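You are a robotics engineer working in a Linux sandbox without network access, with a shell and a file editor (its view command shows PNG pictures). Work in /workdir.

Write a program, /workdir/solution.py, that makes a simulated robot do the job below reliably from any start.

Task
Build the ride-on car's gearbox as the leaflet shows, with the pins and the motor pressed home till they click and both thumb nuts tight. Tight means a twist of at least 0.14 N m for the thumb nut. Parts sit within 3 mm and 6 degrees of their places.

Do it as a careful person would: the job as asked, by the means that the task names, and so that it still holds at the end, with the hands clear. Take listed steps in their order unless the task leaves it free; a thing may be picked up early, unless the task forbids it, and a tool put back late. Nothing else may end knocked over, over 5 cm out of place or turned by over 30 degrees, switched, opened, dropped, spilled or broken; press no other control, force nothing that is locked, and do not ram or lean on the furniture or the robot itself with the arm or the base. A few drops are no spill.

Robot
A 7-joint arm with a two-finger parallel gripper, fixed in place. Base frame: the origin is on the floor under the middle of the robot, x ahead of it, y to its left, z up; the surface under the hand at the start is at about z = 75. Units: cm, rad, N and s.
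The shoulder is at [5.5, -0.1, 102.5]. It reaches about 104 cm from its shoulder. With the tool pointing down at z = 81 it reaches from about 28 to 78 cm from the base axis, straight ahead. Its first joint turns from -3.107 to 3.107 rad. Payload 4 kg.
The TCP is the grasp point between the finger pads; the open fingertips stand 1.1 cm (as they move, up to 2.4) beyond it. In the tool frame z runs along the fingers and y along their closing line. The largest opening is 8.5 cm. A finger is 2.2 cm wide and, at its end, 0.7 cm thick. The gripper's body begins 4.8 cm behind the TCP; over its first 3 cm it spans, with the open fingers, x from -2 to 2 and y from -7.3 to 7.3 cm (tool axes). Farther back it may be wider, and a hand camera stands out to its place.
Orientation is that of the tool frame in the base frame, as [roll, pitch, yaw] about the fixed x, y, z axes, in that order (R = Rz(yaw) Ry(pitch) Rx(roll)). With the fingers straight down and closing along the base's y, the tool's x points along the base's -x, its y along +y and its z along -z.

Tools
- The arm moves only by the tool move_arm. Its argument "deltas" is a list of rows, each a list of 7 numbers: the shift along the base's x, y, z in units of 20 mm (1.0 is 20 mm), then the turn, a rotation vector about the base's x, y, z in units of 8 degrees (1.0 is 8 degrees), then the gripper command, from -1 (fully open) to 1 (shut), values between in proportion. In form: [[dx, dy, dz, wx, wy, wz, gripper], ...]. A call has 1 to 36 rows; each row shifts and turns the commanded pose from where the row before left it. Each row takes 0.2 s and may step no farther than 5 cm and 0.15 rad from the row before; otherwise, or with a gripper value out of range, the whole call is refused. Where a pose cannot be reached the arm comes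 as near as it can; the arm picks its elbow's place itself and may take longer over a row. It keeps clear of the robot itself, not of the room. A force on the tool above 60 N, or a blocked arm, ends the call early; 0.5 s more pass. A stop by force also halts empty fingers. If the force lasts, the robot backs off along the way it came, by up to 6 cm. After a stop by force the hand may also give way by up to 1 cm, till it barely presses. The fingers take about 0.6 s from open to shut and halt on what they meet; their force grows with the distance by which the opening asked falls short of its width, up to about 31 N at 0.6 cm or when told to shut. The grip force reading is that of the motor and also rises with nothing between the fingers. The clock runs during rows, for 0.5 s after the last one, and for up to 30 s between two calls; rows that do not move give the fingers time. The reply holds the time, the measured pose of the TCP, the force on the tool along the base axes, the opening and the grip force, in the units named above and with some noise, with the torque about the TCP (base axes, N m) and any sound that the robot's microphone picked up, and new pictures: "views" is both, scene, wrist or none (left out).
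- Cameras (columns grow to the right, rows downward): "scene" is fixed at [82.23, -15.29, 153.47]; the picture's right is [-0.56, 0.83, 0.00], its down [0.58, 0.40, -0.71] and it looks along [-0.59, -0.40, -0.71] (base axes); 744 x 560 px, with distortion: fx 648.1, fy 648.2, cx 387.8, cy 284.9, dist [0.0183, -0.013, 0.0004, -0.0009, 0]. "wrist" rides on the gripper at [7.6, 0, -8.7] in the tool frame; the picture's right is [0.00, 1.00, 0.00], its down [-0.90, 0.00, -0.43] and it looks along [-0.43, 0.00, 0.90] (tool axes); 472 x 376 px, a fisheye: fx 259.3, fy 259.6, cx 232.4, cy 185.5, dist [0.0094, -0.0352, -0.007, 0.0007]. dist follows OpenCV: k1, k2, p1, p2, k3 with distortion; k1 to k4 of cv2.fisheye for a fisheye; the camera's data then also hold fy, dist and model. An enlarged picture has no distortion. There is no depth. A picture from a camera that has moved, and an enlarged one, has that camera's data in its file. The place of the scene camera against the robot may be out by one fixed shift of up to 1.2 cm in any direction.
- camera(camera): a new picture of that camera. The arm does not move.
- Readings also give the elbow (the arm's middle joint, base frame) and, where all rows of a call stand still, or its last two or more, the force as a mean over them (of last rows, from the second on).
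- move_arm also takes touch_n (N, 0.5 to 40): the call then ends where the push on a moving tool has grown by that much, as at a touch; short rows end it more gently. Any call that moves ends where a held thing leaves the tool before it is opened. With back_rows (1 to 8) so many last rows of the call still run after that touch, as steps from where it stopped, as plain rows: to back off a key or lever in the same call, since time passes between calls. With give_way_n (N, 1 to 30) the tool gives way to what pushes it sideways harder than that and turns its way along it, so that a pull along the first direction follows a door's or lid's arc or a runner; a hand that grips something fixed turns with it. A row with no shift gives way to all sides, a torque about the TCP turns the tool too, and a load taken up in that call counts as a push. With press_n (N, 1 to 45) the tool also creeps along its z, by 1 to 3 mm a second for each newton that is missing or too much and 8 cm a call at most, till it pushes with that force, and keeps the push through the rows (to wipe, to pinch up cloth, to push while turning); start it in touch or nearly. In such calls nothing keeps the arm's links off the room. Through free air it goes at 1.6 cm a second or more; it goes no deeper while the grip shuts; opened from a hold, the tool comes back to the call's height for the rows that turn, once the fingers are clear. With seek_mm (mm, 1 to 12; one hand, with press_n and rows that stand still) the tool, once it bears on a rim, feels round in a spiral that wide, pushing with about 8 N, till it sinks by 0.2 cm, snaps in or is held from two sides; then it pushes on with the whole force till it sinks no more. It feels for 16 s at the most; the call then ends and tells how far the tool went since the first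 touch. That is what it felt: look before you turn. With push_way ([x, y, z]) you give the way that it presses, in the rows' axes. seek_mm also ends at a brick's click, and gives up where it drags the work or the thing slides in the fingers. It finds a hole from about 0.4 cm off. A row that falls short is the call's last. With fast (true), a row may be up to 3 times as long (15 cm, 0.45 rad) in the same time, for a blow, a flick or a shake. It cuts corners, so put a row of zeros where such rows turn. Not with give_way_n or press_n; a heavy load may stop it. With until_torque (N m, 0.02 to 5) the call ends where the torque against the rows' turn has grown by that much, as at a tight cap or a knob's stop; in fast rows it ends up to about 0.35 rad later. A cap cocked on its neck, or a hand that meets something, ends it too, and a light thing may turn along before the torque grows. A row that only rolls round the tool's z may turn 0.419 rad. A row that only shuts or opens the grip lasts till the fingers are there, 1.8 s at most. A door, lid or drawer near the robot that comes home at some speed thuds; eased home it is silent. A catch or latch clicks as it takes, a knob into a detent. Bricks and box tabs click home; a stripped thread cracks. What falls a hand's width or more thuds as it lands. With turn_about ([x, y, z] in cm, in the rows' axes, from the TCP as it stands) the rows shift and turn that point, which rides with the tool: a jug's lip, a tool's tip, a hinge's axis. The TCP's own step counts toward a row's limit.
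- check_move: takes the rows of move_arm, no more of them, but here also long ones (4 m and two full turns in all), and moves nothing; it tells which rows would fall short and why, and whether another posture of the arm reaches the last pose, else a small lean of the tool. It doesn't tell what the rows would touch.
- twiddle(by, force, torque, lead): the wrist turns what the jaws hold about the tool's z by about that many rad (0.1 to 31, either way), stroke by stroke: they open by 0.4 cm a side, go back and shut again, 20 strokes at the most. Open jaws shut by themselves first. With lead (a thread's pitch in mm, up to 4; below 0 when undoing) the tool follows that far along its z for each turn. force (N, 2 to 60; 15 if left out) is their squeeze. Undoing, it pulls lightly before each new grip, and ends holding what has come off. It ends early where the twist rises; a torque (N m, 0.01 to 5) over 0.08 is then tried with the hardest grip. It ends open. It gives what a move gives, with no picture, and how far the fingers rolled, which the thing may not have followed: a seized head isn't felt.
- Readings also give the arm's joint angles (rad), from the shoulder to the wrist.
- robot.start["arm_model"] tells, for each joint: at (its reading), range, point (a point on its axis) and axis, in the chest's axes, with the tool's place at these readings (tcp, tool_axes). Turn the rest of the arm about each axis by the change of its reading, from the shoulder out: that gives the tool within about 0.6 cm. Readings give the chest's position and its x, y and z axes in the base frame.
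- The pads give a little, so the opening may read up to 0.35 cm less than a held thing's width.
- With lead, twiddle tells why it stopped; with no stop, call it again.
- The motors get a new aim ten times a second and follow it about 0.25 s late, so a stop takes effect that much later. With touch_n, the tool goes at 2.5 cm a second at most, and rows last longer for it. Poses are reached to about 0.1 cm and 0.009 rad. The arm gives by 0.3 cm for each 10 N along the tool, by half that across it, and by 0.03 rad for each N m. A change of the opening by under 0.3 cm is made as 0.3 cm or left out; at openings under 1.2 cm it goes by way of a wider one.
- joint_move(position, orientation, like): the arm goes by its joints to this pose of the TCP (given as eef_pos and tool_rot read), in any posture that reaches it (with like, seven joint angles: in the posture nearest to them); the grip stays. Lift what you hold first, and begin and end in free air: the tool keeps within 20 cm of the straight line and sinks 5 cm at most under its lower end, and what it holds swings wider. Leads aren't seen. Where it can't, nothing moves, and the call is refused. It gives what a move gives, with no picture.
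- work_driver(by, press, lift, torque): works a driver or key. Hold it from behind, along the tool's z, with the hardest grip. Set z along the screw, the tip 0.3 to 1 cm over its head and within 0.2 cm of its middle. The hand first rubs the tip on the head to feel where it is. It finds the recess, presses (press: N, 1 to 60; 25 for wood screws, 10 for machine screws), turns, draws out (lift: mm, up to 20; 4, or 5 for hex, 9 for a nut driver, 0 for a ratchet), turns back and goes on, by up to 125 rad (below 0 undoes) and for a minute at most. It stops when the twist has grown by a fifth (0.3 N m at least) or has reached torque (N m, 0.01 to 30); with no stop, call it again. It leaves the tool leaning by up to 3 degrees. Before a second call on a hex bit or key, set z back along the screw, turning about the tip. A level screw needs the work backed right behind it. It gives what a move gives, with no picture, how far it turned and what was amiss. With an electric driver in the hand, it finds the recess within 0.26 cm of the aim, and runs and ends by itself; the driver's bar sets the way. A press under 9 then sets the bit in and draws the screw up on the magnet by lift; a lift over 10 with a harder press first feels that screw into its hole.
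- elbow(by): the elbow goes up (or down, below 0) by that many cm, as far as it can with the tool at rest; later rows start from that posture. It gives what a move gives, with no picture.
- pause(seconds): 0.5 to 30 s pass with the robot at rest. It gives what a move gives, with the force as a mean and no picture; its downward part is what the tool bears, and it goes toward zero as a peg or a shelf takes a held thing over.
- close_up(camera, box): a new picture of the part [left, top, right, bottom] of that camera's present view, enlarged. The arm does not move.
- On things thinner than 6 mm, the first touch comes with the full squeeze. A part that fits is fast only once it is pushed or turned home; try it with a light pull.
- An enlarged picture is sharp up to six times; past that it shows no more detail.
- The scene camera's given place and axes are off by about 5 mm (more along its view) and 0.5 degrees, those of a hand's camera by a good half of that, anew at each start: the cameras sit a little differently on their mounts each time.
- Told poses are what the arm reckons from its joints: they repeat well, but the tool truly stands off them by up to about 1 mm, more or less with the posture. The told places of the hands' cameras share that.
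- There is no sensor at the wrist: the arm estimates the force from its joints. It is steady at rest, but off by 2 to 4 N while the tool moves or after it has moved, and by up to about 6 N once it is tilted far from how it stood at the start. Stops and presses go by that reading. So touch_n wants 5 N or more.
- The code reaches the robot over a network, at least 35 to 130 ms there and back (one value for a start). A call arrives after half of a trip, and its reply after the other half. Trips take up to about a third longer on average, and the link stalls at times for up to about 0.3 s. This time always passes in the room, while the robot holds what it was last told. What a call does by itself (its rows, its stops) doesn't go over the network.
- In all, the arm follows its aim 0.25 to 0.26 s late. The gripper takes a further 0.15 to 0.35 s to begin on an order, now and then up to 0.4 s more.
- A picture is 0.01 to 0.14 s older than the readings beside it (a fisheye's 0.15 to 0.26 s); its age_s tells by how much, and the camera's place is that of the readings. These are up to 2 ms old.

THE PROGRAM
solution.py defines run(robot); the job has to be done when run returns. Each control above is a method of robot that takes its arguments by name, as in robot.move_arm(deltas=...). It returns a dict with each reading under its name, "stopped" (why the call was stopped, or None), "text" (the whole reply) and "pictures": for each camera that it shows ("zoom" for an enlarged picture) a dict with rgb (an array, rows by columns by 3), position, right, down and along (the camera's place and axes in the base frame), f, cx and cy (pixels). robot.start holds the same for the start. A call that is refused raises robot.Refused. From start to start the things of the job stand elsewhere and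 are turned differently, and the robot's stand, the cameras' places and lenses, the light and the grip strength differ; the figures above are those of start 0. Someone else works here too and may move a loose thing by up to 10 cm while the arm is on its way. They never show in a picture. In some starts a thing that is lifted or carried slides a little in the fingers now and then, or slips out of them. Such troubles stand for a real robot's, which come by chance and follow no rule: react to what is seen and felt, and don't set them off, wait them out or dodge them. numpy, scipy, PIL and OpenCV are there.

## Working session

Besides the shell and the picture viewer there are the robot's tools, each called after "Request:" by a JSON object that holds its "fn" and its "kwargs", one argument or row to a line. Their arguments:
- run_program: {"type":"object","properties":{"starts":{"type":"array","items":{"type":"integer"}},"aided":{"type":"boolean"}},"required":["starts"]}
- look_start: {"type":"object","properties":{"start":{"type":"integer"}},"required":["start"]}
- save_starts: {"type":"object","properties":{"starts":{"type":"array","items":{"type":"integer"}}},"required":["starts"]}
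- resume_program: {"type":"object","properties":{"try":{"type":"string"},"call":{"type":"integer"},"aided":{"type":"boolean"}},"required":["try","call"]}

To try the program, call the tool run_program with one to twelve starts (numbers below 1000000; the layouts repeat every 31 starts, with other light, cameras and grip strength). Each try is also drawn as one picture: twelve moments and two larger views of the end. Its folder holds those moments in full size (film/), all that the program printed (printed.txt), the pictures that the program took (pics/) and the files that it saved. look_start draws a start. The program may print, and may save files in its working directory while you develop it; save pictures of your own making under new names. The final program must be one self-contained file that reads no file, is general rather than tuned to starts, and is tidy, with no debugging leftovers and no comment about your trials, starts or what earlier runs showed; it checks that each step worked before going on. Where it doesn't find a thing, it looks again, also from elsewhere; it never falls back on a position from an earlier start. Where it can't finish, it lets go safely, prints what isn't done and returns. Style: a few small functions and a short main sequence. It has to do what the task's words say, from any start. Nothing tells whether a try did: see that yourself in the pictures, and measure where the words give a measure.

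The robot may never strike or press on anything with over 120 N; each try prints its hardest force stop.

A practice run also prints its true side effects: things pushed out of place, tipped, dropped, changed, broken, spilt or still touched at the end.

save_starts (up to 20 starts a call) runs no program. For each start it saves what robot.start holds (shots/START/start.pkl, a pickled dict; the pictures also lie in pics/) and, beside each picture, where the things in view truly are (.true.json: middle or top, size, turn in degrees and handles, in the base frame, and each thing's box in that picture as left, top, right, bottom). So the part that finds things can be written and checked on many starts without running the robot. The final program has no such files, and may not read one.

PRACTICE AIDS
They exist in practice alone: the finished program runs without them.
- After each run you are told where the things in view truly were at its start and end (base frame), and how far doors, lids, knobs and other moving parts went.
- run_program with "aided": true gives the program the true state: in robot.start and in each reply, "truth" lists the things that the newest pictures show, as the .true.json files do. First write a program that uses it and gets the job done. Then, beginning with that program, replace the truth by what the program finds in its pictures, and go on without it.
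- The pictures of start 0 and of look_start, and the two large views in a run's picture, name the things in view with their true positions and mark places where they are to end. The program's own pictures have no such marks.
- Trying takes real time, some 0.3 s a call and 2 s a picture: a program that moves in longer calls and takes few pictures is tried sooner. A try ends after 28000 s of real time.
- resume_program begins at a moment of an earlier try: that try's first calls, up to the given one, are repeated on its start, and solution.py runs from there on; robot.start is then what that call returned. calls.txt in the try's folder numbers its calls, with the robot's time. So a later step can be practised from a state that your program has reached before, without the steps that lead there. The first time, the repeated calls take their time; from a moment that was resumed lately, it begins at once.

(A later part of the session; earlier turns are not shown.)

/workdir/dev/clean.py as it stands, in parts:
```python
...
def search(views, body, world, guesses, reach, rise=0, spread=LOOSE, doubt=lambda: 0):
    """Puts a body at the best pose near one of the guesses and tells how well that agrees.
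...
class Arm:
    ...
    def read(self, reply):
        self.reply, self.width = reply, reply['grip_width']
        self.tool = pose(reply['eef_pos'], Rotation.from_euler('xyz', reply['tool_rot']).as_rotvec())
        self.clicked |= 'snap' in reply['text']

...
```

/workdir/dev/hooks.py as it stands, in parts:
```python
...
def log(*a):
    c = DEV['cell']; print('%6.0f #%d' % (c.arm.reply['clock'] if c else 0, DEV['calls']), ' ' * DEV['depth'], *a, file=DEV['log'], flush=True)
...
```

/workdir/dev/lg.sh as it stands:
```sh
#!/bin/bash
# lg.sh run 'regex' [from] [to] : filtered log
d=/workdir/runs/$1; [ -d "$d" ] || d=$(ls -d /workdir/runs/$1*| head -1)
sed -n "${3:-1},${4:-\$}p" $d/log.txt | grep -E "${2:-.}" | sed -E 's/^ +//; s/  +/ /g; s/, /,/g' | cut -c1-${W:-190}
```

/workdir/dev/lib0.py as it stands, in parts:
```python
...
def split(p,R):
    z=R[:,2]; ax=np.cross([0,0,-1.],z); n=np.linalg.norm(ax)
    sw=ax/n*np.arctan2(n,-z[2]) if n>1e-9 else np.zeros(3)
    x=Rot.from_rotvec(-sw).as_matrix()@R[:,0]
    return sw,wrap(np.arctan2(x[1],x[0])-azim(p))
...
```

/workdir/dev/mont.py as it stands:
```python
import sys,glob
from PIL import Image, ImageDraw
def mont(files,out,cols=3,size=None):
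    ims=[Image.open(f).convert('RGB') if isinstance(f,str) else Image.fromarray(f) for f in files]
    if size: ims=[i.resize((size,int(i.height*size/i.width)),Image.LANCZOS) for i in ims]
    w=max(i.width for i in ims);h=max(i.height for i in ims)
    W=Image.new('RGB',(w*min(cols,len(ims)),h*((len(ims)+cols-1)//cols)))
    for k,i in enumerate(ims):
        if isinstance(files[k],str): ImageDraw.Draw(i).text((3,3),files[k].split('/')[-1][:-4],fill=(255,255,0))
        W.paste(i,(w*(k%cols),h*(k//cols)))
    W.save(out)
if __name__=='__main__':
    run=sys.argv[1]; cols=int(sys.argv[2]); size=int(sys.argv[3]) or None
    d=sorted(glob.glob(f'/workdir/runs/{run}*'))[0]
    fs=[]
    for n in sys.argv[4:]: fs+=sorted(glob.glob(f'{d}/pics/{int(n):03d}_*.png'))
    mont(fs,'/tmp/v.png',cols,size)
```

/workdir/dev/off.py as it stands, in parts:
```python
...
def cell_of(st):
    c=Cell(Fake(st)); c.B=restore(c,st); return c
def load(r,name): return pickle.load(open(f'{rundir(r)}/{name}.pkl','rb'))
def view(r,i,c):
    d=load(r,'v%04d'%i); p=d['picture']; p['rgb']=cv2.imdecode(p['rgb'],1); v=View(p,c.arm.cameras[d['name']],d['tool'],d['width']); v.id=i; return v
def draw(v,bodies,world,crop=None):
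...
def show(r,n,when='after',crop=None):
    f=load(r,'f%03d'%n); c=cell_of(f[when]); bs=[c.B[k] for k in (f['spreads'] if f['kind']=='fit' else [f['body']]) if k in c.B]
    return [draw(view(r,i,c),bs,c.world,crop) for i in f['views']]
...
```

```bash
cd /workdir; tail -qn1 runs/026_*/log.txt; for s in 21 28; do echo == $s; W=190 dev/lg.sh 026_start$s 'choose_grasp|pick|=====|SETBACK|check|inspect|!|measure_case|survey|leads|end,' | head -60; done
```

```text
  1572 #591  end, real 3084 s TODO []
  1324 #239  end, real 3614 s TODO ['pin 1', 'pin 2', 'pin 3', 'pin 4', 'output gear', 'blue gear', 'orange gear', 'green gear', 'cover', 'thumb nut 1', 'thumb nut 2', 'motor']
  1260 #512  end, real 2578 s TODO []
  1632 #615  end, real 3111 s TODO []
  1221 #478  end, real 2646 s TODO []
  1430 #536  end, real 3069 s TODO []
  1545 #764  end, real 3135 s TODO []
  1378 #568  end, real 2765 s TODO []
  1574 #238  end, real 3616 s TODO ['pin 1', 'pin 2', 'pin 3', 'pin 4', 'output gear', 'blue gear', 'orange gear', 'green gear', 'cover', 'thumb nut 1', 'thumb nut 2', 'motor']
  1336 #530  end, real 2801 s TODO []
  1241 #500  end, real 2509 s TODO []
== 21
0 #1 ! out of reach,approached as far as the arm can: row 1
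31 #11 measure_case True [58.34,-27.36,76.4] t0.0 y-128.3 he [0.362,-0.056,-0.948,-0.008,-0.012,-0.006] 
48 #21 leads output gear [(0.5,[25.0,8.0]),(0.45,[35.0,-6.0]),(0.24,[-20.0,14.0]),(0.34,[9.0,-20.0]),(0.21,[-23.0,-17.0]),(0.13,[38.0,14.0]),(0.07,[7.0,-4.0]),(0.19,[-18.0,-20.0]),(0.05,[-28
48 #21 survey output gear [[25.0,8.0,0.0],None] (5s)
48 #21 leads blue gear [(0.76,[17.0,-4.0])] 
48 #21 survey blue gear [[18.0,-4.0,0.0],None] (7s)
48 #21 leads orange gear [(0.64,[34.0,-14.0])] 
48 #21 survey orange gear [[33.0,-14.0,-1.0],None] (7s)
48 #21 leads green gear [(0.81,[14.0,7.0])] 
48 #21 survey green gear [[14.0,7.0,1.0],None] (11s)
48 #21 leads cover [(0.67,[-26.0,10.0]),(0.23,[36.0,-9.0]),(0.17,[-3.0,-14.0]),(0.07,[34.0,13.0]),(0.04,[6.0,16.0]),(0.04,[-14.0,-15.0]),(0.06,[-12.0,27.0])] 
48 #21 survey cover [[-24.0,13.0,0.0],None] (9s)
48 #21 leads thumb nut 1 [(0.57,[2.0,-8.0]),(0.5,[1.0,-15.0]),(0.24,[30.0,15.0]),(0.12,[33.0,19.0]),(0.12,[36.0,19.0]),(0.1,[16.0,20.0]),(0.08,[13.0,20.0]),(0.1,[20.0,21.0]),(0.15,[-9.0,25.0
48 #21 survey thumb nut 1 [[2.0,-8.0,2.0],None] (8s)
48 #21 leads thumb nut 2 [(0.5,[1.0,-15.0]),(0.24,[30.0,15.0]),(0.13,[2.0,-8.0]),(0.12,[33.0,19.0]),(0.12,[36.0,19.0]),(0.1,[16.0,20.0]),(0.08,[13.0,20.0]),(0.1,[20.0,21.0]),(0.15,[-9.0,25.0
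48 #21 survey thumb nut 2 [[1.0,-14.0,2.0],None] (5s)
48 #21 leads motor [(0.19,[7.0,-4.0]),(0.07,[-2.0,-3.0]),(0.07,[7.0,-1.0]),(0.06,[2.0,3.0]),(0.06,[-20.0,-15.0]),(0.05,[28.0,12.0]),(0.11,[8.0,-18.0]),(0.03,[3.0,-4.0]),(0.03,[-28.0,16.0])] 
48 #21 survey motor [[-6.0,-10.0,3.0],[4.0,2.0,3.0],[6.0,-17.0,-1.0],[36.0,11.0,0.0]] (360s)
130 #33 inspect False motor [-1.34,-10.46,0.51] t58.3 y81.2 
130 #33 inspect False motor [-1.34,-10.46,0.51] t58.3 y81.2 
164 #42 leads motor [(0.19,[7.0,-4.0]),(0.07,[-2.0,-3.0]),(0.06,[3.0,-4.0]),(0.06,[7.0,-1.0]),(0.06,[2.0,3.0]),(0.06,[28.0,12.0]),(0.05,[-20.0,-15.0]),(0.12,[15.0,-18.0]),(0.03,[21.0,19.0])]
164 #42 survey motor [[-6.0,-10.0,3.0],[15.0,-17.0,5.0],[1.0,-11.0,2.0],[36.0,11.0,0.0]] (161s)
245 #55 inspect False motor [-1.31,-10.54,0.43] t61.4 y82.3 
245 #55 inspect False motor [-1.31,-10.54,0.43] t61.4 y82.3 
282 #61 inspect True motor [15.32,-17.11,-1.22] t0.0 y58.0 
282 #61 ===== pin 1
305 #67 inspect False pin 1 [-19.38,-5.66,1.58] t43.8 y-28.7 
341 #74 inspect False pin 1 [-19.2,-5.68,1.69] t41.6 y-31.3 
377 #82 leads pin 1 [(0.38,[-4.0,-0.0]),(0.33,[12.0,-15.0]),(0.32,[2.0,-8.0]),(0.25,[-21.0,-15.0]),(0.21,[-18.0,-14.0]),(0.19,[-11.0,-16.0]),(0.17,[-14.0,15.0]),(0.16,[14.0,7.0]),(0.15,[31.0
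377 #82 survey pin 1 [[-5.0,-0.0,1.0],[12.0,-10.0,0.0],None,[5.0,-6.0,-1.0]] (141s)
421 #88 inspect False pin 1 [-2.21,-3.91,0.55] t90.0 y133.5 
459 #94 inspect False pin 1 [10.9,-15.37,-1.55] t0.0 y78.3 
489 #100 inspect False pin 1 [8.62,-4.86,0.25] t90.0 y-160.2 
607 #114 inspect False pin 1 [-15.64,-5.81,1.59] t90.0 y-174.5 
675 #124 inspect False pin 1 [-8.09,3.91,0.76] t88.4 y-96.5 
747 #134 inspect False pin 1 [-5.17,-13.43,0.04] t62.0 y-22.5 
820 #145 inspect False pin 1 [-22.56,-5.06,1.59] t90.0 y174.0 
888 #155 inspect False pin 1 [-22.73,-5.29,1.6] t90.0 y172.2 
955 #165 inspect False pin 1 [-16.71,-4.64,1.16] t0.0 y142.9 
1021 #175 inspect True pin 1 [-8.06,3.38,1.67] t91.5 y-99.2 
1021 #175 choose_grasp pin 1 cost 13.75 lean 72 slant 24 w 0.5 at [-1.87,0.5,4.98] twist -28 (20s)
1021 #175 choose_grasp pin 1 cost 14.11 lean 72 slant 22 w 0.5 at [-2.13,-0.57,3.75] twist -15 (32s)
1061 #179 pick SETBACK the fingers missed it
1061 #179 attempt SETBACK the fingers missed it
1083 #189 inspect True pin 1 [-8.07,3.3,1.64] t90.2 y-97.6 
1083 #189 choose_grasp pin 1 cost 12.28 lean 60 slant 30 w 0.5 at [-2.21,0.0,3.8] twist 145 (27s)
1083 #189 choose_grasp pin 1 cost 14.56 lean 72 slant 23 w 0.5 at [-2.08,-0.56,3.73] twist -13 (34s)
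1123 #193 pick SETBACK it is no longer there
1123 #193 attempt SETBACK it is no longer there
1142 #203 inspect False pin 1 [-8.05,3.72,0.68] t87.6 y-97.3 
1179 #209 inspect False pin 1 [-15.68,-5.84,1.6] t90.0 y-179.8 
1214 #218 leads pin 1 [(0.69,[-3.0,-2.0]),(0.57,[-22.0,-3.0]),(0.53,[1.0,-4.0]),(0.34,[12.0,-15.0]),(0.28,[-29.0,-14.0]),(0.22,[-11.0,-16.0]),(0.2,[-16.0,-14.0]),(0.19,[-26.0,-13.0]),(0.19,[
1214 #218 survey pin 1 [[-5.0,-0.0,1.0],[-23.0,-3.0,0.0],[1.0,-4.0,2.0],[-26.0,-15.0,0.0]] (79s)
1258 #224 inspect False pin 1 [-8.15,2.58,0.98] t63.0 y-79.2 
1292 #232 inspect False pin 1 [-19.83,-4.96,1.6] t90.0 y-174.5 
1324 #238 inspect False pin 1 [2.11,-5.04,1.59] t90.0 y170.4 
if part.pose is not None and inspect(cell,part):
File "solution.py",line 1114,in inspect
1324 #239 end,real 3614 s TODO ['pin 1','pin 2','pin 3','pin 4','output gear','blue gear','orange gear','green gear','cover','thumb nut 1','thumb nut 2','motor']
== 28
0 #1 ! out of reach,approached as far as the arm can: row 1
30 #11 measure_case True [21.95,-55.48,76.39] t0.0 y179.8 he [0.08,0.075,-0.343,-0.001,0.003,0.001] 
48 #21 leads output gear [(0.75,[19.0,10.0]),(0.67,[36.0,-5.0]),(0.36,[11.0,-18.0]),(0.2,[-24.0,9.0]),(0.11,[-1.0,-13.0]),(0.08,[-34.0,16.0]),(0.07,[7.0,-2.0]),(0.04,[9.0,18.0]),(0.19,[42.0,
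48 #21 survey output gear [[20.0,11.0,-0.0],None] (11s)
48 #21 leads blue gear [(0.79,[-10.0,-13.0])] 
48 #21 survey blue gear [[-10.0,-14.0,-0.0],None] (12s)
48 #21 leads orange gear [(0.61,[8.0,-8.0])] 
48 #21 survey orange gear [[8.0,-9.0,0.0],None] (26s)
48 #21 leads green gear [(0.5,[15.0,-14.0])] 
48 #21 survey green gear [[15.0,-15.0,-0.0],None] (15s)
48 #21 leads cover [(0.71,[-31.0,14.0]),(0.26,[39.0,-5.0]),(0.15,[-0.0,-14.0]),(0.08,[2.0,17.0]),(0.03,[-23.0,-16.0]),(0.04,[34.0,27.0])] 
48 #21 survey cover [[-27.0,12.0,0.0],None] (12s)
48 #21 leads thumb nut 1 [(0.77,[4.0,9.0]),(0.69,[-12.0,6.0]),(0.1,[29.0,19.0]),(0.23,[-13.0,24.0]),(0.1,[13.0,21.0]),(0.13,[31.0,23.0]),(0.12,[34.0,23.0]),(0.11,[17.0,23.0]),(0.1,[14.0,24.0
48 #21 survey thumb nut 1 [[4.0,9.0,-0.0],None] (13s)
48 #21 leads thumb nut 2 [(0.69,[-12.0,6.0]),(0.18,[4.0,9.0]),(0.1,[29.0,19.0]),(0.23,[-13.0,24.0]),(0.1,[13.0,21.0]),(0.13,[31.0,23.0]),(0.12,[34.0,23.0]),(0.11,[17.0,23.0]),(0.1,[14.0,24.0
48 #21 survey thumb nut 2 [[-12.0,6.0,2.0],None] (11s)
48 #21 leads motor [(0.28,[-16.0,0.0]),(0.13,[6.0,2.0]),(0.1,[29.0,14.0]),(0.07,[-2.0,-3.0]),(0.05,[1.0,3.0]),(0.04,[-5.0,-12.0]),(0.05,[34.0,19.0]),(0.03,[-36.0,11.0]),(0.03,[1.0,14.0])] 
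48 #21 survey motor [[-15.0,-0.0,-0.0],None] (17s)
89 #27 inspect True motor [-14.32,-0.35,-0.0] t0.0 y119.2 
89 #27 ===== pin 1
110 #33 inspect False pin 1 [-16.18,-6.24,-0.15] t0.0 y-38.2 
144 #39 inspect False pin 1 [-16.21,-6.25,-0.13] t0.0 y-25.3 
181 #47 leads pin 1 [(0.67,[-16.0,-15.0]),(0.61,[-23.0,-4.0]),(0.53,[-23.0,14.0]),(0.47,[-6.0,-12.0]),(0.45,[-24.0,-15.0]),(0.35,[18.0,-16.0]),(0.32,[-1.0,-4.0]),(0.3,[23.0,-13.0]),(0.26,[-2
181 #47 survey pin 1 [[-18.0,-18.0,-1.0],[-23.0,-6.0,-0.0],[-8.0,-12.0,-0.0],[-28.0,-17.0,-1.0]] (128s)
230 #54 inspect False pin 1 [-14.87,-17.09,-1.16] t90.0 y-169.1 
258 #60 inspect False pin 1 [-22.87,-6.32,1.39] t0.0 y47.8 
297 #68 inspect False pin 1 [-2.12,-13.3,0.24] t90.0 y-169.7 
333 #74 inspect False pin 1 [-26.39,-17.08,-1.15] t90.0 y-12.4 
385 #85 inspect False pin 1 [-16.19,-6.25,-0.11] t0.0 y-55.3 
455 #96 inspect False pin 1 [-16.22,-6.25,-0.16] t0.0 y-41.4 
670 #123 inspect False pin 1 [-22.78,-7.69,1.26] t70.5 y-171.0 
740 #133 inspect False pin 1 [-7.95,3.82,1.63] t26.7 y-37.9 
848 #147 inspect False pin 1 [-0.01,-3.9,1.59] t90.0 y-5.1 
994 #165 inspect False pin 1 [-4.32,3.99,2.31] t42.5 y-22.0 
1054 #175 inspect False pin 1 [-33.62,-9.12,0.24] t90.0 y-84.7 
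1115 #185 inspect False pin 1 [-17.88,21.7,-1.15] t90.0 y-150.4 
1404 #219 inspect False pin 1 [8.44,2.81,0.55] t90.0 y-90.0 
1574 #238 end,real 3616 s TODO ['pin 1','pin 2','pin 3','pin 4','output gear','blue gear','orange gear','green gear','cover','thumb nut 1','thumb nut 2','motor']
```

```bash
cd /workdir; head -22 runs/026_start21/log.txt | cut -c1-220; grep -n 'pin 1' runs/026_start28/log.txt | head -40 | cut -c1-200; head -24 runs/026_start28/log.txt | cut -c1-200; grep -h 'measure_case' runs/026*/log.txt
```

```text
     0 #1  ! out of reach, approached as far as the arm can: row 1
     1 #2  search1 case [2] score 0.70 [57.97, -26.85, 76.4] t0.0 y-126.2 0.9s
     1 #2  search2 case [2] score 0.54 [10.44, -38.21, 76.4] t0.0 y-114.4 0.8s
    10 #4  search3 case [4] score 0.84 [58.37, -27.59, 76.4] t0.0 y-127.7 0.5s
    31 #11  fit4 [4, 6, 9, 11] case d[-0.04, 0.23, 0.0] r0.7 a[0.97, 0.89, 0.92, 1.16] | wrist d[0.36, -0.06, -0.15] r0.9
    31 #11  fit5 [4, 6, 9, 11] case d[0.01, 0.24, 0.0] r0.5 a[0.94, 0.9, 0.86, 1.11] | wrist d[0.38, -0.17, -0.14] r1.1
    31 #11  fit6 [4, 6, 9, 11] case d[0.02, 0.24, 0.0] r0.8 a[0.9, 0.93, 0.84, 1.02] | wrist d[0.3, -0.34, -0.15] r0.9
    31 #11  fit7 [4, 6, 9, 11] case d[0.16, 0.29, 0.0] r0.2 a[0.83, 0.89, 0.7, 0.88] | wrist d[0.19, -0.32, -0.18] r1.2
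    31 #11  fit8 [4, 6, 9, 11] case d[-0.18, 0.34, 0.0] r0.3 a[0.76, 0.83, 0.65, 0.86] | wrist d[0.73, -0.16, -0.14] r1.6
    31 #11  measure_case True [58.34, -27.36, 76.4] t0.0 y-128.3 he [0.362, -0.056, -0.948, -0.008, -0.012, -0.006] 
    48 #19  fit9 [13, 15, 17, 19] board d[0.01, 0.02, 0.0] r0.1
    48 #21  fit10 [20, 21] case d[0.0, -0.0, 0.0] r0.0 a[1.08, 1.09] | scene d[0.03, 0.08, 0.02] r0.4
    48 #21  search11 leaflet [20, 13, 15, 17, 19] score 0.52 [19.37, 16.19, -1.12] t61.3 y-1.9 0.6s
    48 #21  leads output gear [(0.5, [25.0, 8.0]), (0.45, [35.0, -6.0]), (0.24, [-20.0, 14.0]), (0.34, [9.0, -20.0]), (0.21, [-23.0, -17.0]), (0.13, [38.0, 14.0]), (0.07, [7.0, -4.0]), (0.19, [-18.0, -20.0]), (0.05, [-28
    48 #21  search12 output gear [19, 17] score 1.57 [25.19, 7.74, 0.36] t1.4 y-53.2 5.1s
    48 #21  survey output gear [[25.0, 8.0, 0.0], None] (5s)
    48 #21  leads blue gear [(0.76, [17.0, -4.0])] 
    48 #21  search13 blue gear [17, 19] score 1.45 [17.62, -4.19, 0.46] t7.7 y-83.5 6.9s
    48 #21  survey blue gear [[18.0, -4.0, 0.0], None] (7s)
    48 #21  leads orange gear [(0.64, [34.0, -14.0])] 
    48 #21  search14 orange gear [19, 17] score 1.27 [33.41, -14.33, -0.69] t28.8 y-19.6 6.5s
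    48 #21  survey orange gear [[33.0, -14.0, -1.0], None] (7s)
45:    89 #27  ===== pin 1
46:   110 #33  search26 pin 1 [29, 31, 33] score 0.46 [-16.18, -6.24, -0.15] t0.0 y-38.2 0.3s
47:   110 #33  search27 pin 1 [29, 31, 33] score 0.47 [-20.65, -7.33, 0.27] t90.0 y0.0 4.3s
48:   110 #33  search28 pin 1 [29, 31, 33] score 0.63 [-16.05, -6.24, -0.14] t0.0 y118.7 0.4s
49:   110 #33  search29 pin 1 [29, 31, 33] score 0.47 [-15.36, -7.4, 0.54] t90.0 y180.0 4.0s
50:   110 #33  search30 pin 1 [29, 31, 33] score 0.63 [-16.05, -6.24, -0.05] t0.0 y152.2 0.4s
51:   110 #33  search31 pin 1 [29, 31, 33] score 0.00 [-16.86, -4.16, -1.15] t90.0 y-2.3 2.3s
52:   110 #33  search32 pin 1 [29, 31, 33] score 0.00 [-15.66, -5.75, -1.49] t0.0 y-171.0 0.3s
53:   110 #33  search33 pin 1 [29, 31, 33] score 0.58 [-15.3, -7.78, 1.61] t90.0 y179.9 3.9s
54:   110 #33  search34 pin 1 [29, 31, 33] score 0.49 [-16.05, -6.24, 1.19] t0.0 y134.7 0.3s
55:   110 #33  search35 pin 1 [29, 31, 33] score 0.53 [-15.07, -7.68, 0.36] t55.8 y-172.1 10.4s
56:   110 #33  search36 pin 1 [29, 31, 33] score 0.84 [-20.39, -7.54, 0.94] t81.0 y-3.1 9.3s
57:   110 #33  inspect False pin 1 [-16.18, -6.24, -0.15] t0.0 y-38.2  
58:   144 #39  search37 pin 1 [35, 37, 39] score 0.32 [-16.21, -6.25, -0.13] t0.0 y-25.3 0.3s
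59:   144 #39  search38 pin 1 [35, 37, 39] score 0.51 [-15.46, -7.35, 0.27] t90.0 y180.0 3.1s
60:   144 #39  search39 pin 1 [35, 37, 39] score 0.53 [-16.08, -6.25, -0.13] t0.0 y120.6 0.3s
61:   144 #39  search40 pin 1 [35, 37, 39] score 0.41 [-15.41, -7.42, 0.54] t90.0 y179.9 3.9s
62:   144 #39  search41 pin 1 [35, 37, 39] score 0.54 [-16.09, -6.43, 0.19] t0.0 y139.2 0.6s
63:   144 #39  search42 pin 1 [35, 37, 39] score 0.00 [-16.86, -4.16, -1.15] t90.0 y-2.3 3.0s
64:   144 #39  search43 pin 1 [35, 37, 39] score 0.00 [-16.13, -5.51, -1.49] t0.0 y-171.0 0.3s
65:   144 #39  search44 pin 1 [35, 37, 39] score 0.54 [-15.31, -7.78, 1.6] t90.0 y179.9 7.6s
66:   144 #39  search45 pin 1 [35, 37, 39] score 0.38 [-16.08, -6.25, 1.23] t0.0 y87.5 0.8s
67:   144 #39  search46 pin 1 [35, 37, 39] score 0.47 [-15.52, -7.76, -0.06] t48.6 y-171.4 18.5s
68:   144 #39  search47 pin 1 [35, 37, 39] score 0.84 [-20.41, -7.54, 0.88] t79.5 y-3.6 16.1s
69:   144 #39  inspect False pin 1 [-16.21, -6.25, -0.13] t0.0 y-25.3  
70:   181 #47  leads pin 1 [(0.67, [-16.0, -15.0]), (0.61, [-23.0, -4.0]), (0.53, [-23.0, 14.0]), (0.47, [-6.0, -12.0]), (0.45, [-24.0, -15.0]), (0.35, [18.0, -16.0]), (0.32, [-1.0, -4.0]), (0.3, [23.
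71:   181 #47  search48 pin 1 [43] score -0.07 [-14.6, -12.84, 0.25] t90.0 y-133.0 1.0s
72:   181 #47  search49 pin 1 [43] score 0.00 [-13.61, -17.44, -0.09] t0.0 y-171.0 0.0s
73:   181 #47  search50 pin 1 [43] score -0.41 [-19.72, -11.03, 0.55] t90.0 y-53.4 1.1s
74:   181 #47  search51 pin 1 [43] score 0.00 [-13.61, -17.23, 0.21] t0.0 y-171.0 0.0s
75:   181 #47  search52 pin 1 [43] score 0.78 [-18.49, -17.54, -1.15] t90.0 y-5.5 0.8s
76:   181 #47  search53 pin 1 [43] score 0.05 [-13.58, -18.0, -1.48] t0.0 y-107.0 0.1s
77:   181 #47  search54 pin 1 [43] score -1.35 [-13.02, -14.5, 1.6] t90.0 y-100.8 0.7s
78:   181 #47  search55 pin 1 [43] score 0.00 [-13.43, -16.76, 1.26] t0.0 y-171.0 0.0s
79:   181 #47  search56 pin 1 [43] score 0.03 [-15.6, -16.5, -1.09] t32.1 y107.9 3.0s
80:   181 #47  search57 pin 1 [43] score -0.02 [-19.17, -10.43, 0.24] t65.7 y-60.7 3.2s
81:   181 #47  search58 pin 1 [43, 41] score 0.00 [-23.05, -6.28, -0.01] t0.0 y-129.3 0.0s
82:   181 #47  search59 pin 1 [43, 41] score -0.34 [-26.03, -4.89, 0.25] t90.0 y-3.4 1.1s
83:   181 #47  search60 pin 1 [43, 41] score 0.03 [-22.16, -4.79, -0.1] t0.0 y133.1 0.1s
84:   181 #47  search61 pin 1 [43, 41] score 0.02 [-19.85, -4.51, 0.55] t90.0 y-174.5 1.2s
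     0 #1  ! out of reach, approached as far as the arm can: row 1
     1 #2  search1 case [2] score 0.87 [21.36, -55.6, 76.4] t0.0 y-179.6 2.3s
     1 #2  search2 case [2] score 1.61 [20.09, -55.63, 76.4] t0.0 y-180.0 1.6s
     1 #2  search3 case [2] score 0.73 [-20.88, -25.97, 76.4] t0.0 y24.1 1.4s
     9 #4  search4 case [4] score 1.57 [22.11, -55.46, 76.39] t0.0 y179.7 0.7s
    30 #11  fit5 [4, 6, 9, 11] case d[-0.16, -0.02, 0.0] r0.0 a[1.65, 1.68, 1.64, 1.74] | wrist d[0.08, 0.08, 0.46] r0.2
    30 #11  fit6 [4, 6, 9, 11] case d[-0.15, -0.02, -0.0] r0.1 a[1.65, 1.67, 1.64, 1.73] | wrist d[0.08, 0.08, 0.08] r0.2
    30 #11  fit7 [4, 6, 9, 11] case d[-0.15, -0.02, -0.0] r0.1 a[1.65, 1.67, 1.64, 1.73] | wrist d[0.08, 0.08, -0.31] r0.2
    30 #11  fit8 [4, 6, 9, 11] case d[-0.07, -0.02, -0.0] r0.1 a[1.59, 1.57, 1.5, 1.61] | wrist d[0.16, 0.25, -0.54] r0.4
    30 #11  fit9 [4, 6, 9, 11] case d[0.13, 0.0, -0.0] r0.2 a[1.2, 1.27, 0.94, 1.13] | wrist d[0.08, 0.06, -0.19] r0.3
    30 #11  measure_case True [21.95, -55.48, 76.39] t0.0 y179.8 he [0.08, 0.075, -0.343, -0.001, 0.003, 0.001] 
    48 #19  fit10 [13, 15, 17, 19] board d[0.16, 0.04, -0.01] r0.1
    48 #21  fit11 [20, 21] case d[-0.0, -0.0, 0.0] r0.0 a[1.8, 1.76] | scene d[-0.57, 0.57, -0.77] r0.5
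    48 #21  search12 leaflet [20, 13, 15, 17, 19] score 0.80 [17.25, 17.08, -0.98] t59.9 y0.8 1.4s
    48 #21  leads output gear [(0.75, [19.0, 10.0]), (0.67, [36.0, -5.0]), (0.36, [11.0, -18.0]), (0.2, [-24.0, 9.0]), (0.11, [-1.0, -13.0]), (0.08, [-34.0, 16.0]), (0.07, [7.0, -2.0]), (0.04, [9.0, 1
    48 #21  search13 output gear [17, 19] score 1.42 [19.55, 10.52, -0.04] t2.1 y-90.6 11.1s
    48 #21  survey output gear [[20.0, 11.0, -0.0], None] (11s)
    48 #21  leads blue gear [(0.79, [-10.0, -13.0])] 
    48 #21  search14 blue gear [15, 17] score 1.43 [-9.98, -13.5, -0.3] t13.7 y59.5 12.0s
    48 #21  survey blue gear [[-10.0, -14.0, -0.0], None] (12s)
    48 #21  leads orange gear [(0.61, [8.0, -8.0])] 
    48 #21  search15 orange gear [17, 15] score 1.08 [7.8, -8.83, 0.0] t17.6 y172.4 12.4s
    48 #21  search16 orange gear [17, 15] score 1.06 [7.24, -8.51, 0.53] t4.5 y-121.3 12.8s
    48 #21  survey orange gear [[8.0, -9.0, 0.0], None] (26s)
    32 #11  measure_case True [61.81, -23.75, 76.41] t0.0 y-135.1 he [-0.229, 0.155, 0.154, -0.001, -0.001, 0.003] 
    31 #11  measure_case True [58.34, -27.36, 76.4] t0.0 y-128.3 he [0.362, -0.056, -0.948, -0.008, -0.012, -0.006] 
    33 #12  measure_case True [44.07, -20.28, 76.4] t0.0 y-135.2 he [0.004, 0.056, -0.066, 0.003, -0.004, -0.003] 
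    34 #13  measure_case True [51.23, -27.27, 76.4] t0.0 y-135.3 he [0.154, -0.165, 0.565, -0.003, 0.003, -0.003] 
    30 #11  measure_case True [41.45, 30.03, 76.41] t0.0 y-44.8 he [-0.345, -0.151, 0.458, -0.003, -0.0, 0.001] 
    33 #11  measure_case True [31.87, -45.53, 76.4] t0.0 y179.8 he [0.211, -0.161, 0.532, -0.002, 0.005, 0.001] 
    32 #11  measure_case True [26.91, -55.56, 76.4] t0.0 y179.8 he [-0.147, -0.087, -0.043, -0.002, 0.001, 0.001] 
    34 #12  measure_case True [58.23, -27.32, 76.41] t0.0 y-135.1 he [-0.114, 0.003, 0.253, 0.004, -0.006, -0.001] 
    30 #11  measure_case True [21.95, -55.48, 76.39] t0.0 y179.8 he [0.08, 0.075, -0.343, -0.001, 0.003, 0.001] 
    32 #11  measure_case True [51.19, -27.24, 76.4] t0.0 y-135.2 he [0.127, -0.202, -0.001, 0.001, -0.003, 0.0] 
    34 #12  measure_case True [54.68, -9.64, 76.4] t0.0 y-134.9 he [0.069, -0.132, -0.688, -0.003, -0.001, -0.0] 
```

```bash
cd /workdir/dev; cat > t_a.py <<'EOF'
from off import *
ims=show('026_start21',3)+show('026_start21',4)[1:]
f=load('026_start21','f001'); c=cell_of(f['after']); ims+=[draw(view('026_start21',2,c),[c.case],[],16)]
f=load('026_start28','f026'); c=cell_of(f['after']); p=c.pins[0]
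for i in f['views']: ims.append(draw(view('026_start28',i,c),[p],c.world,4.5))
mont(ims,'/tmp/v.png',4,400)
EOF
OMP_NUM_THREADS=1 python3 t_a.py
```

```text
(no output)
```

View /tmp/v.png

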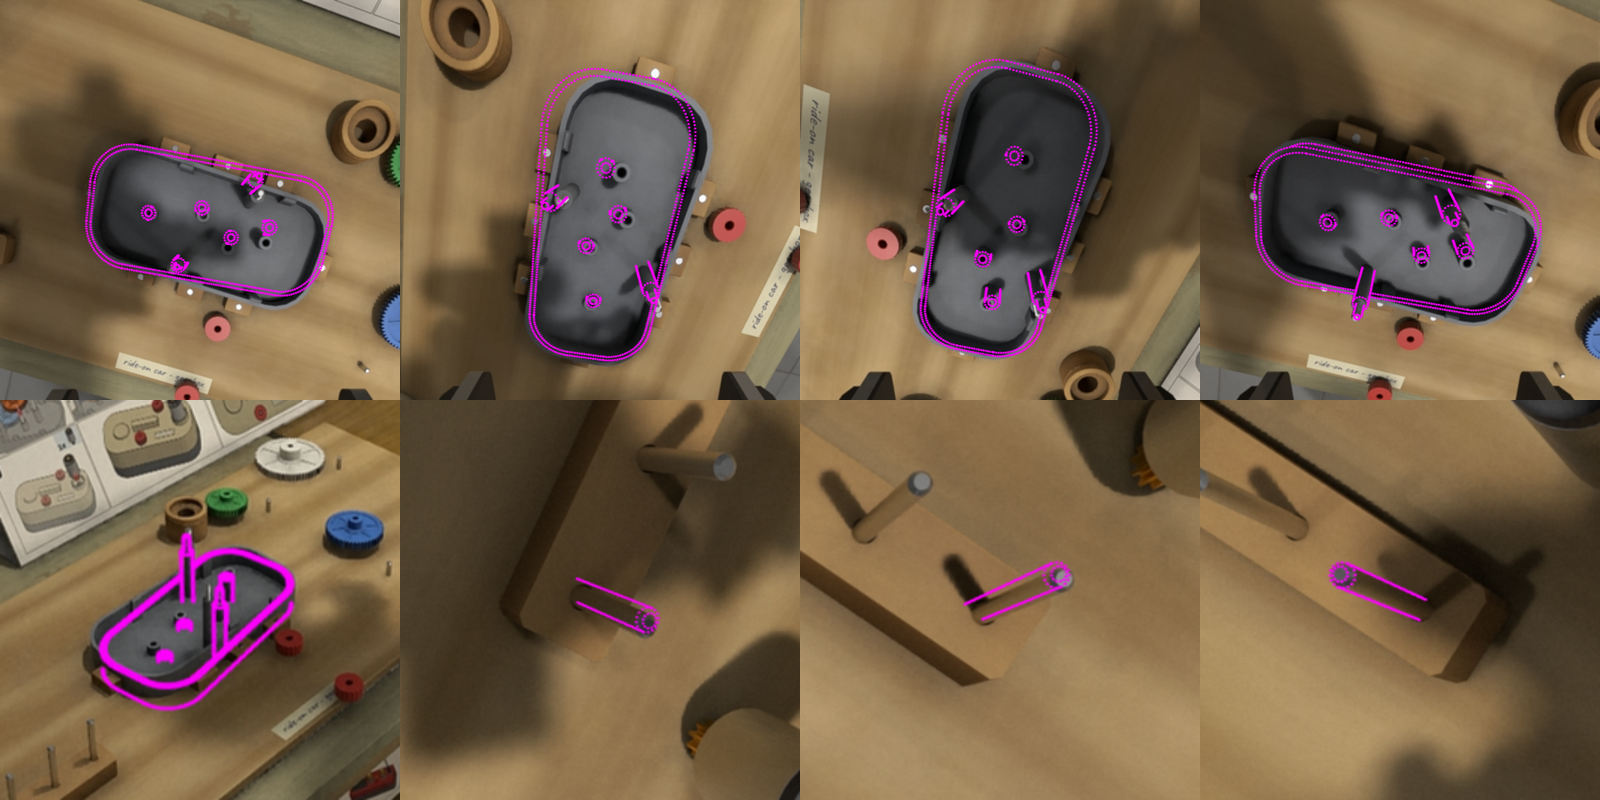

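```bash
cd /workdir/runs; python3 - <<'EOF'
import glob,re,numpy as np
for d in sorted(glob.glob('02[2456]*')):
    try: L=open(d+'/log.txt').read().split('\n')
    except: continue
    cs=[float(re.search(r'score (\S+)',l).group(1)) for l in L if re.search(r'search\d+ case',l)]
    fs=[np.mean(eval(re.search(r' a(\[.*?\])',l).group(1))) for l in L if re.search(r'fit\d+ .*case d.*wrist d',l)]
    out=[]
    for i,l in enumerate(L):
        if re.search(r'===== pin',l):
            s=[x for x in L[i:i+3] if 'search' in x]
            j=i
            while j<len(L) and 'choose_grasp' not in L[j]: j+=1
            pk=[x for x in L[j:j+4] if 'fit' in x]
            if s: out.append('%s/%s'%(re.search(r'score (\S+)',s[0]).group(1), re.search(r' a\[(.*?)\]',pk[0]).group(1) if pk else '-'))
    print(d,'case',cs,'%.2f'%max(fs) if fs else '','pins',*out)
EOF
```

```text
022_start31 case [1.4, 0.29, 1.41] 1.68 pins 0.00/1.46 0.00/1.47 0.00/1.44 0.00/1.42
022_start33 case [1.56, 1.39] 1.64 pins 0.00/1.44 0.00/1.51 0.00/1.57 0.00/1.46
022_start34 case [1.76, 1.44] 1.58 pins 0.00/1.59 0.00/1.16 0.00/1.42 0.00/1.38
022_start36 case [0.58, 0.58, 0.23, 1.62, 0.14, 0.57, 0.05, 1.64] 1.67 pins
022_start37 case [1.48, 0.56, 0.29, 1.51] 1.57 pins 0.00/1.01 0.00/1.35 0.00/1.4 0.00/1.44
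022_start38 case [1.53, 0.31, 1.55] 1.66 pins 0.00/1.21 0.00/1.37 0.00/1.45 0.00/1.49
022_start39 case [1.37, 0.18, 0.13, 0.23, 0.16, 1.63] 1.71 pins 0.00/1.45 0.00/1.41 0.00/1.53 0.00/1.52
022_start40 case [1.49, 0.35, 0.34, 1.39] 1.50 pins 0.00/1.45 0.00/1.53 0.00/1.52 0.00/1.44
022_start42 case [1.24, 0.65, 0.46, 0.35, 1.58] 1.65 pins 0.00/1.5 0.00/1.54 0.00/1.58 0.00/1.57
022_start46 case [0.84, 0.33, 0.58, 0.79, 0.25, 0.07, 1.6] 1.71 pins 0.00/1.46 0.00/1.45 0.00/1.53 0.00/1.48
022_start47 case [1.47, 0.41, 0.35, 1.24] 1.45 pins 0.00/1.48 0.00/1.52 0.00/1.52 0.00/1.42
022_start49 case [1.47, 0.29, 1.63] 1.68 pins 0.00/1.39 0.00/1.4 0.00/1.32 0.00/1.27
024_start32 case [1.68, 0.5, 0.76, 0.22, 0.14, 0.59, 1.32] 1.62 pins 0.73/1.54 0.64/1.48 0.70/1.45 0.92/1.56
024_start34 case [1.75, 1.44] 1.58 pins 0.90/1.5 0.81/1.35 0.83/1.46 0.87/1.41
024_start35 case [1.41, 0.42, 0.58, 0.14, 1.51] 1.66 pins 1.06/1.03 1.04/1.02 1.05/1.14 1.09/1.13
024_start36 case [0.57, 0.59, 0.08, 1.43, 0.59, 1.64] 1.68 pins 0.85/1.47 0.89/1.53 0.81/1.54 0.84/1.47
024_start41 case [1.42, 1.54] 1.67 pins 0.94/1.44 0.97/1.47 1.01/1.45 1.02/1.5
024_start43 case [1.55, 0.4, 0.53, 1.27] 1.54 pins 1.07/1.5 1.05/1.48 1.07/1.23 1.05/1.52
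024_start44 case [1.68, 0.96] 1.60 pins 1.12/1.48 1.11/1.52 1.12/1.48 0.98/1.49
024_start45 case [1.57, 1.19, 0.54, 1.55] 1.65 pins 1.02/1.44 0.98/1.41 1.10/1.43 1.04/1.53
024_start48 case [1.51, 1.59] 1.61 pins 0.96/1.41 1.00/1.43 1.12/1.43 1.08/1.27
024_start50 case [1.61, 1.54] 1.62 pins 1.08/0.82 1.07/1.11 1.27/1.26 1.26/1.36
024_start62 case [1.56, 1.7] 1.70 pins 1.09/1.42 1.13/1.43 1.12/1.53 0.99/1.43
024_start64 case [1.53, 0.72, 1.63] 1.70 pins 1.07/1.46 1.06/1.51 0.92/1.57 1.20/1.37
025_start67 case [1.62, 0.37, 0.31, 0.43, 0.23, 1.53] 1.62 pins 1.15/1.45 1.14/1.55 1.08/1.53 1.03/1.37
025_start68 case [1.69, 0.48, 0.09, 0.47, 1.49] 1.63 pins 1.03/0.98 1.22/1.21 1.18/0.95
025_start69 case [0.83, 0.22, 0.44, 0.95] 0.95 pins -0.11/-
025_start70 case [1.46, 0.19, 0.19, 1.73] 1.71 pins 1.17/1.44 1.25/1.48 1.05/1.53 1.04/1.51
025_start71 case [1.65, 0.43, 0.3, 0.74, 1.27] 1.69 pins 1.02/1.41 1.16/1.42 0.90/1.51 1.08/1.47
025_start73 case [1.67, 1.67, 0.27, 1.61] 1.67 pins 0.76/1.48 0.68/1.52 0.70/1.52 0.77/1.55
025_start77 case [0.83, 0.48, 1.73] 1.73 pins 1.00/1.47 1.06/1.46 1.04/1.5 1.13/1.5
025_start78 case [1.54, 0.35, 0.16, 1.6] 1.68 pins 0.94/1.45 1.06/1.39 0.95/1.49 1.00/1.45
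025_start80 case [1.66, 0.13, 0.38, 1.66] 1.68 pins 0.89/1.42 1.08/1.45 1.08/1.45 1.01/1.42
025_start81 case [1.48, 0.18, 0.28, 0.37, 1.62] 1.64 pins 1.00/1.42 0.86/1.48 0.75/1.44 0.56/1.52
025_start93 case [1.7, 0.45, 1.52] 1.55 pins 0.87/1.62 0.58/1.53 0.55/1.64 0.82/1.46
025_start95 case [1.66, 1.54] 1.69 pins 1.14/1.52 1.11/1.51 1.07/1.54 1.13/1.46
026_start20 case [1.53, 0.34, 1.71] 1.69 pins 1.00/1.49 1.07/1.52 1.12/1.56 1.19/1.42
026_start21 case [0.7, 0.54, 0.84] 0.98 pins -0.30/1.14
026_start22 case [1.48, 0.45, 0.81, 1.58] 1.61 pins 1.04/0.9 1.07/1.11 1.05/1.19 1.01/1.16
026_start23 case [1.65, 0.75, 1.39] 1.64 pins 0.65/1.38 0.96/1.46 1.06/1.55 0.90/1.45
026_start24 case [1.58, 1.52] 1.65 pins 1.11/1.4 1.18/1.53 1.34/1.57 1.29/1.4
026_start25 case [1.47, 0.33, 0.14, 0.09, 1.32] 1.61 pins 0.93/1.39 0.87/1.4 0.93/1.44 0.87/1.48
026_start26 case [1.52, 0.15, 0.33, 0.49, 1.58] 1.66 pins 0.99/1.41 1.06/1.48 1.03/1.47 1.00/1.5
026_start27 case [1.55, 0.52, 1.66] 1.69 pins 1.07/1.49 1.08/1.53 1.18/1.43 1.15/1.34
026_start28 case [0.87, 1.61, 0.73, 1.57] 1.68 pins 0.46/-
026_start29 case [1.05, 0.46, 1.63] 1.66 pins 0.85/1.44 1.14/1.51 1.08/1.49 1.11/1.48
026_start30 case [1.59, 0.47, 0.29, 0.47, 1.28] 1.71 pins 1.09/0.99 1.09/1.48 1.12/1.51 1.07/1.53
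```

```bash
cd /workdir; for s in 20 23 26 27; do echo == $s; W=170 dev/lg.sh 026_start$s '=====|SETBACK|!|set_down|inspect False|end,' | grep -v 'snap\|twist at' | head -40; done
```

```text
== 20
0 #1 ! out of reach,approached as far as the arm can: row 1
87 #27 ===== pin 1
122 #40 ! stopped in row 9: the held thing left the tool; the commanded pose is now the measured one
124 #40 attempt SETBACK it slipped out of the fingers
144 #50 inspect False pin 1 [-11.99,-2.65,1.58] t90.0 y-154.6 
181 #56 inspect False pin 1 [-13.59,-3.17,0.56] t84.6 y-173.5 
262 #74 pick SETBACK the fingers met something
262 #74 attempt SETBACK the fingers met something
337 #96 set_down [22.67,-3.52,0.14] t89.3 y95.3 
407 #131 ===== pin 2
459 #159 ===== pin 3
518 #192 ===== pin 4
577 #225 ===== output gear
640 #259 ===== blue gear
702 #293 ===== orange gear
734 #305 ! heard: thud
734 #305 ! stopped in row 12: the held thing left the tool; the commanded pose is now the measured one
737 #305 attempt SETBACK it slipped out of the fingers
816 #347 ===== green gear
882 #383 ===== cover
950 #421 ===== thumb nut 1
1011 #455 ! fingers rolled: 15.708
1091 #464 ! fingers rolled: 15.708
1171 #473 ! fingers rolled: 6.51
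1213 #476 ===== thumb nut 2
1283 #515 ! fingers rolled: 15.359
1363 #526 ! fingers rolled: 15.359
1440 #533 ! fingers rolled: 7.069
1484 #536 ===== motor
1572 #591 end,real 3084 s TODO []
== 23
0 #1 ! out of reach,approached as far as the arm can: row 1
86 #30 ===== pin 1
173 #66 ===== pin 2
224 #95 ===== pin 3
276 #127 ===== pin 4
355 #160 ===== output gear
417 #199 ===== blue gear
482 #237 ===== orange gear
530 #249 pick SETBACK the fingers missed it
530 #249 attempt SETBACK the fingers missed it
582 #263 pick SETBACK the fingers missed it
582 #263 attempt SETBACK the fingers missed it
651 #284 set_down [22.01,1.94,1.42] t60.5 y175.4 
729 #304 set_down [21.86,2.0,1.07] t48.6 y175.1 
798 #344 ===== green gear
870 #383 ===== cover
934 #418 ===== thumb nut 1
995 #456 ! fingers rolled: 15.882
1073 #462 ! fingers rolled: 15.882
1155 #473 ! fingers rolled: 5.794
1187 #476 ===== thumb nut 2
1228 #489 ! stopped in row 15: the held thing left the tool; the commanded pose is now the measured one
1232 #489 attempt SETBACK it slipped out of the fingers
1254 #499 inspect False thumb nut 2 [-4.03,-1.31,1.42] t90.1 y45.3 
1354 #544 ! fingers rolled: 15.708
1432 #551 ! fingers rolled: 15.708
1510 #558 ! fingers rolled: 6.51
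1551 #561 ===== motor
1632 #615 end,real 3111 s TODO []
== 26
0 #1 ! out of reach,approached as far as the arm can: row 1
95 #27 ===== pin 1
159 #63 ===== pin 2
212 #92 ===== pin 3
267 #125 ===== pin 4
322 #156 ===== output gear
524 #354 attempt SETBACK it does not go in
574 #409 attempt SETBACK the arm did not get there
591 #415 set_down [14.95,-0.93,0.9] t1.8 y128.1 
661 #455 ===== blue gear
724 #488 ===== orange gear
786 #522 ===== green gear
850 #556 ===== cover
930 #594 ===== thumb nut 1
998 #632 ! fingers rolled: 15.533
1076 #640 ! fingers rolled: 15.533
1153 #647 ! fingers rolled: 6.789
1196 #650 ===== thumb nut 2
1256 #687 ! fingers rolled: 15.533
1333 #694 ! fingers rolled: 15.533
1413 #705 ! fingers rolled: 6.789
1456 #708 ===== motor
1545 #764 end,real 3135 s TODO []
== 27
0 #1 ! out of reach,approached as far as the arm can: row 1
90 #29 ===== pin 1
176 #81 ===== pin 2
228 #109 ===== pin 3
305 #155 ===== pin 4
363 #192 check SETBACK it does not stand in its seat
363 #192 attempt SETBACK it does not stand in its seat
420 #210 ===== output gear
480 #242 ===== blue gear
541 #276 ===== orange gear
607 #315 ===== green gear
675 #348 ===== cover
746 #387 ===== thumb nut 1
814 #425 ! fingers rolled: 15.533
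895 #436 ! fingers rolled: 15.533
973 #443 ! fingers rolled: 6.789
1015 #446 ===== thumb nut 2
1086 #488 ! fingers rolled: 15.533
1168 #499 ! fingers rolled: 15.533
1246 #507 ! fingers rolled: 6.789
1289 #510 ===== motor
1378 #568 end,real 2765 s TODO []
```

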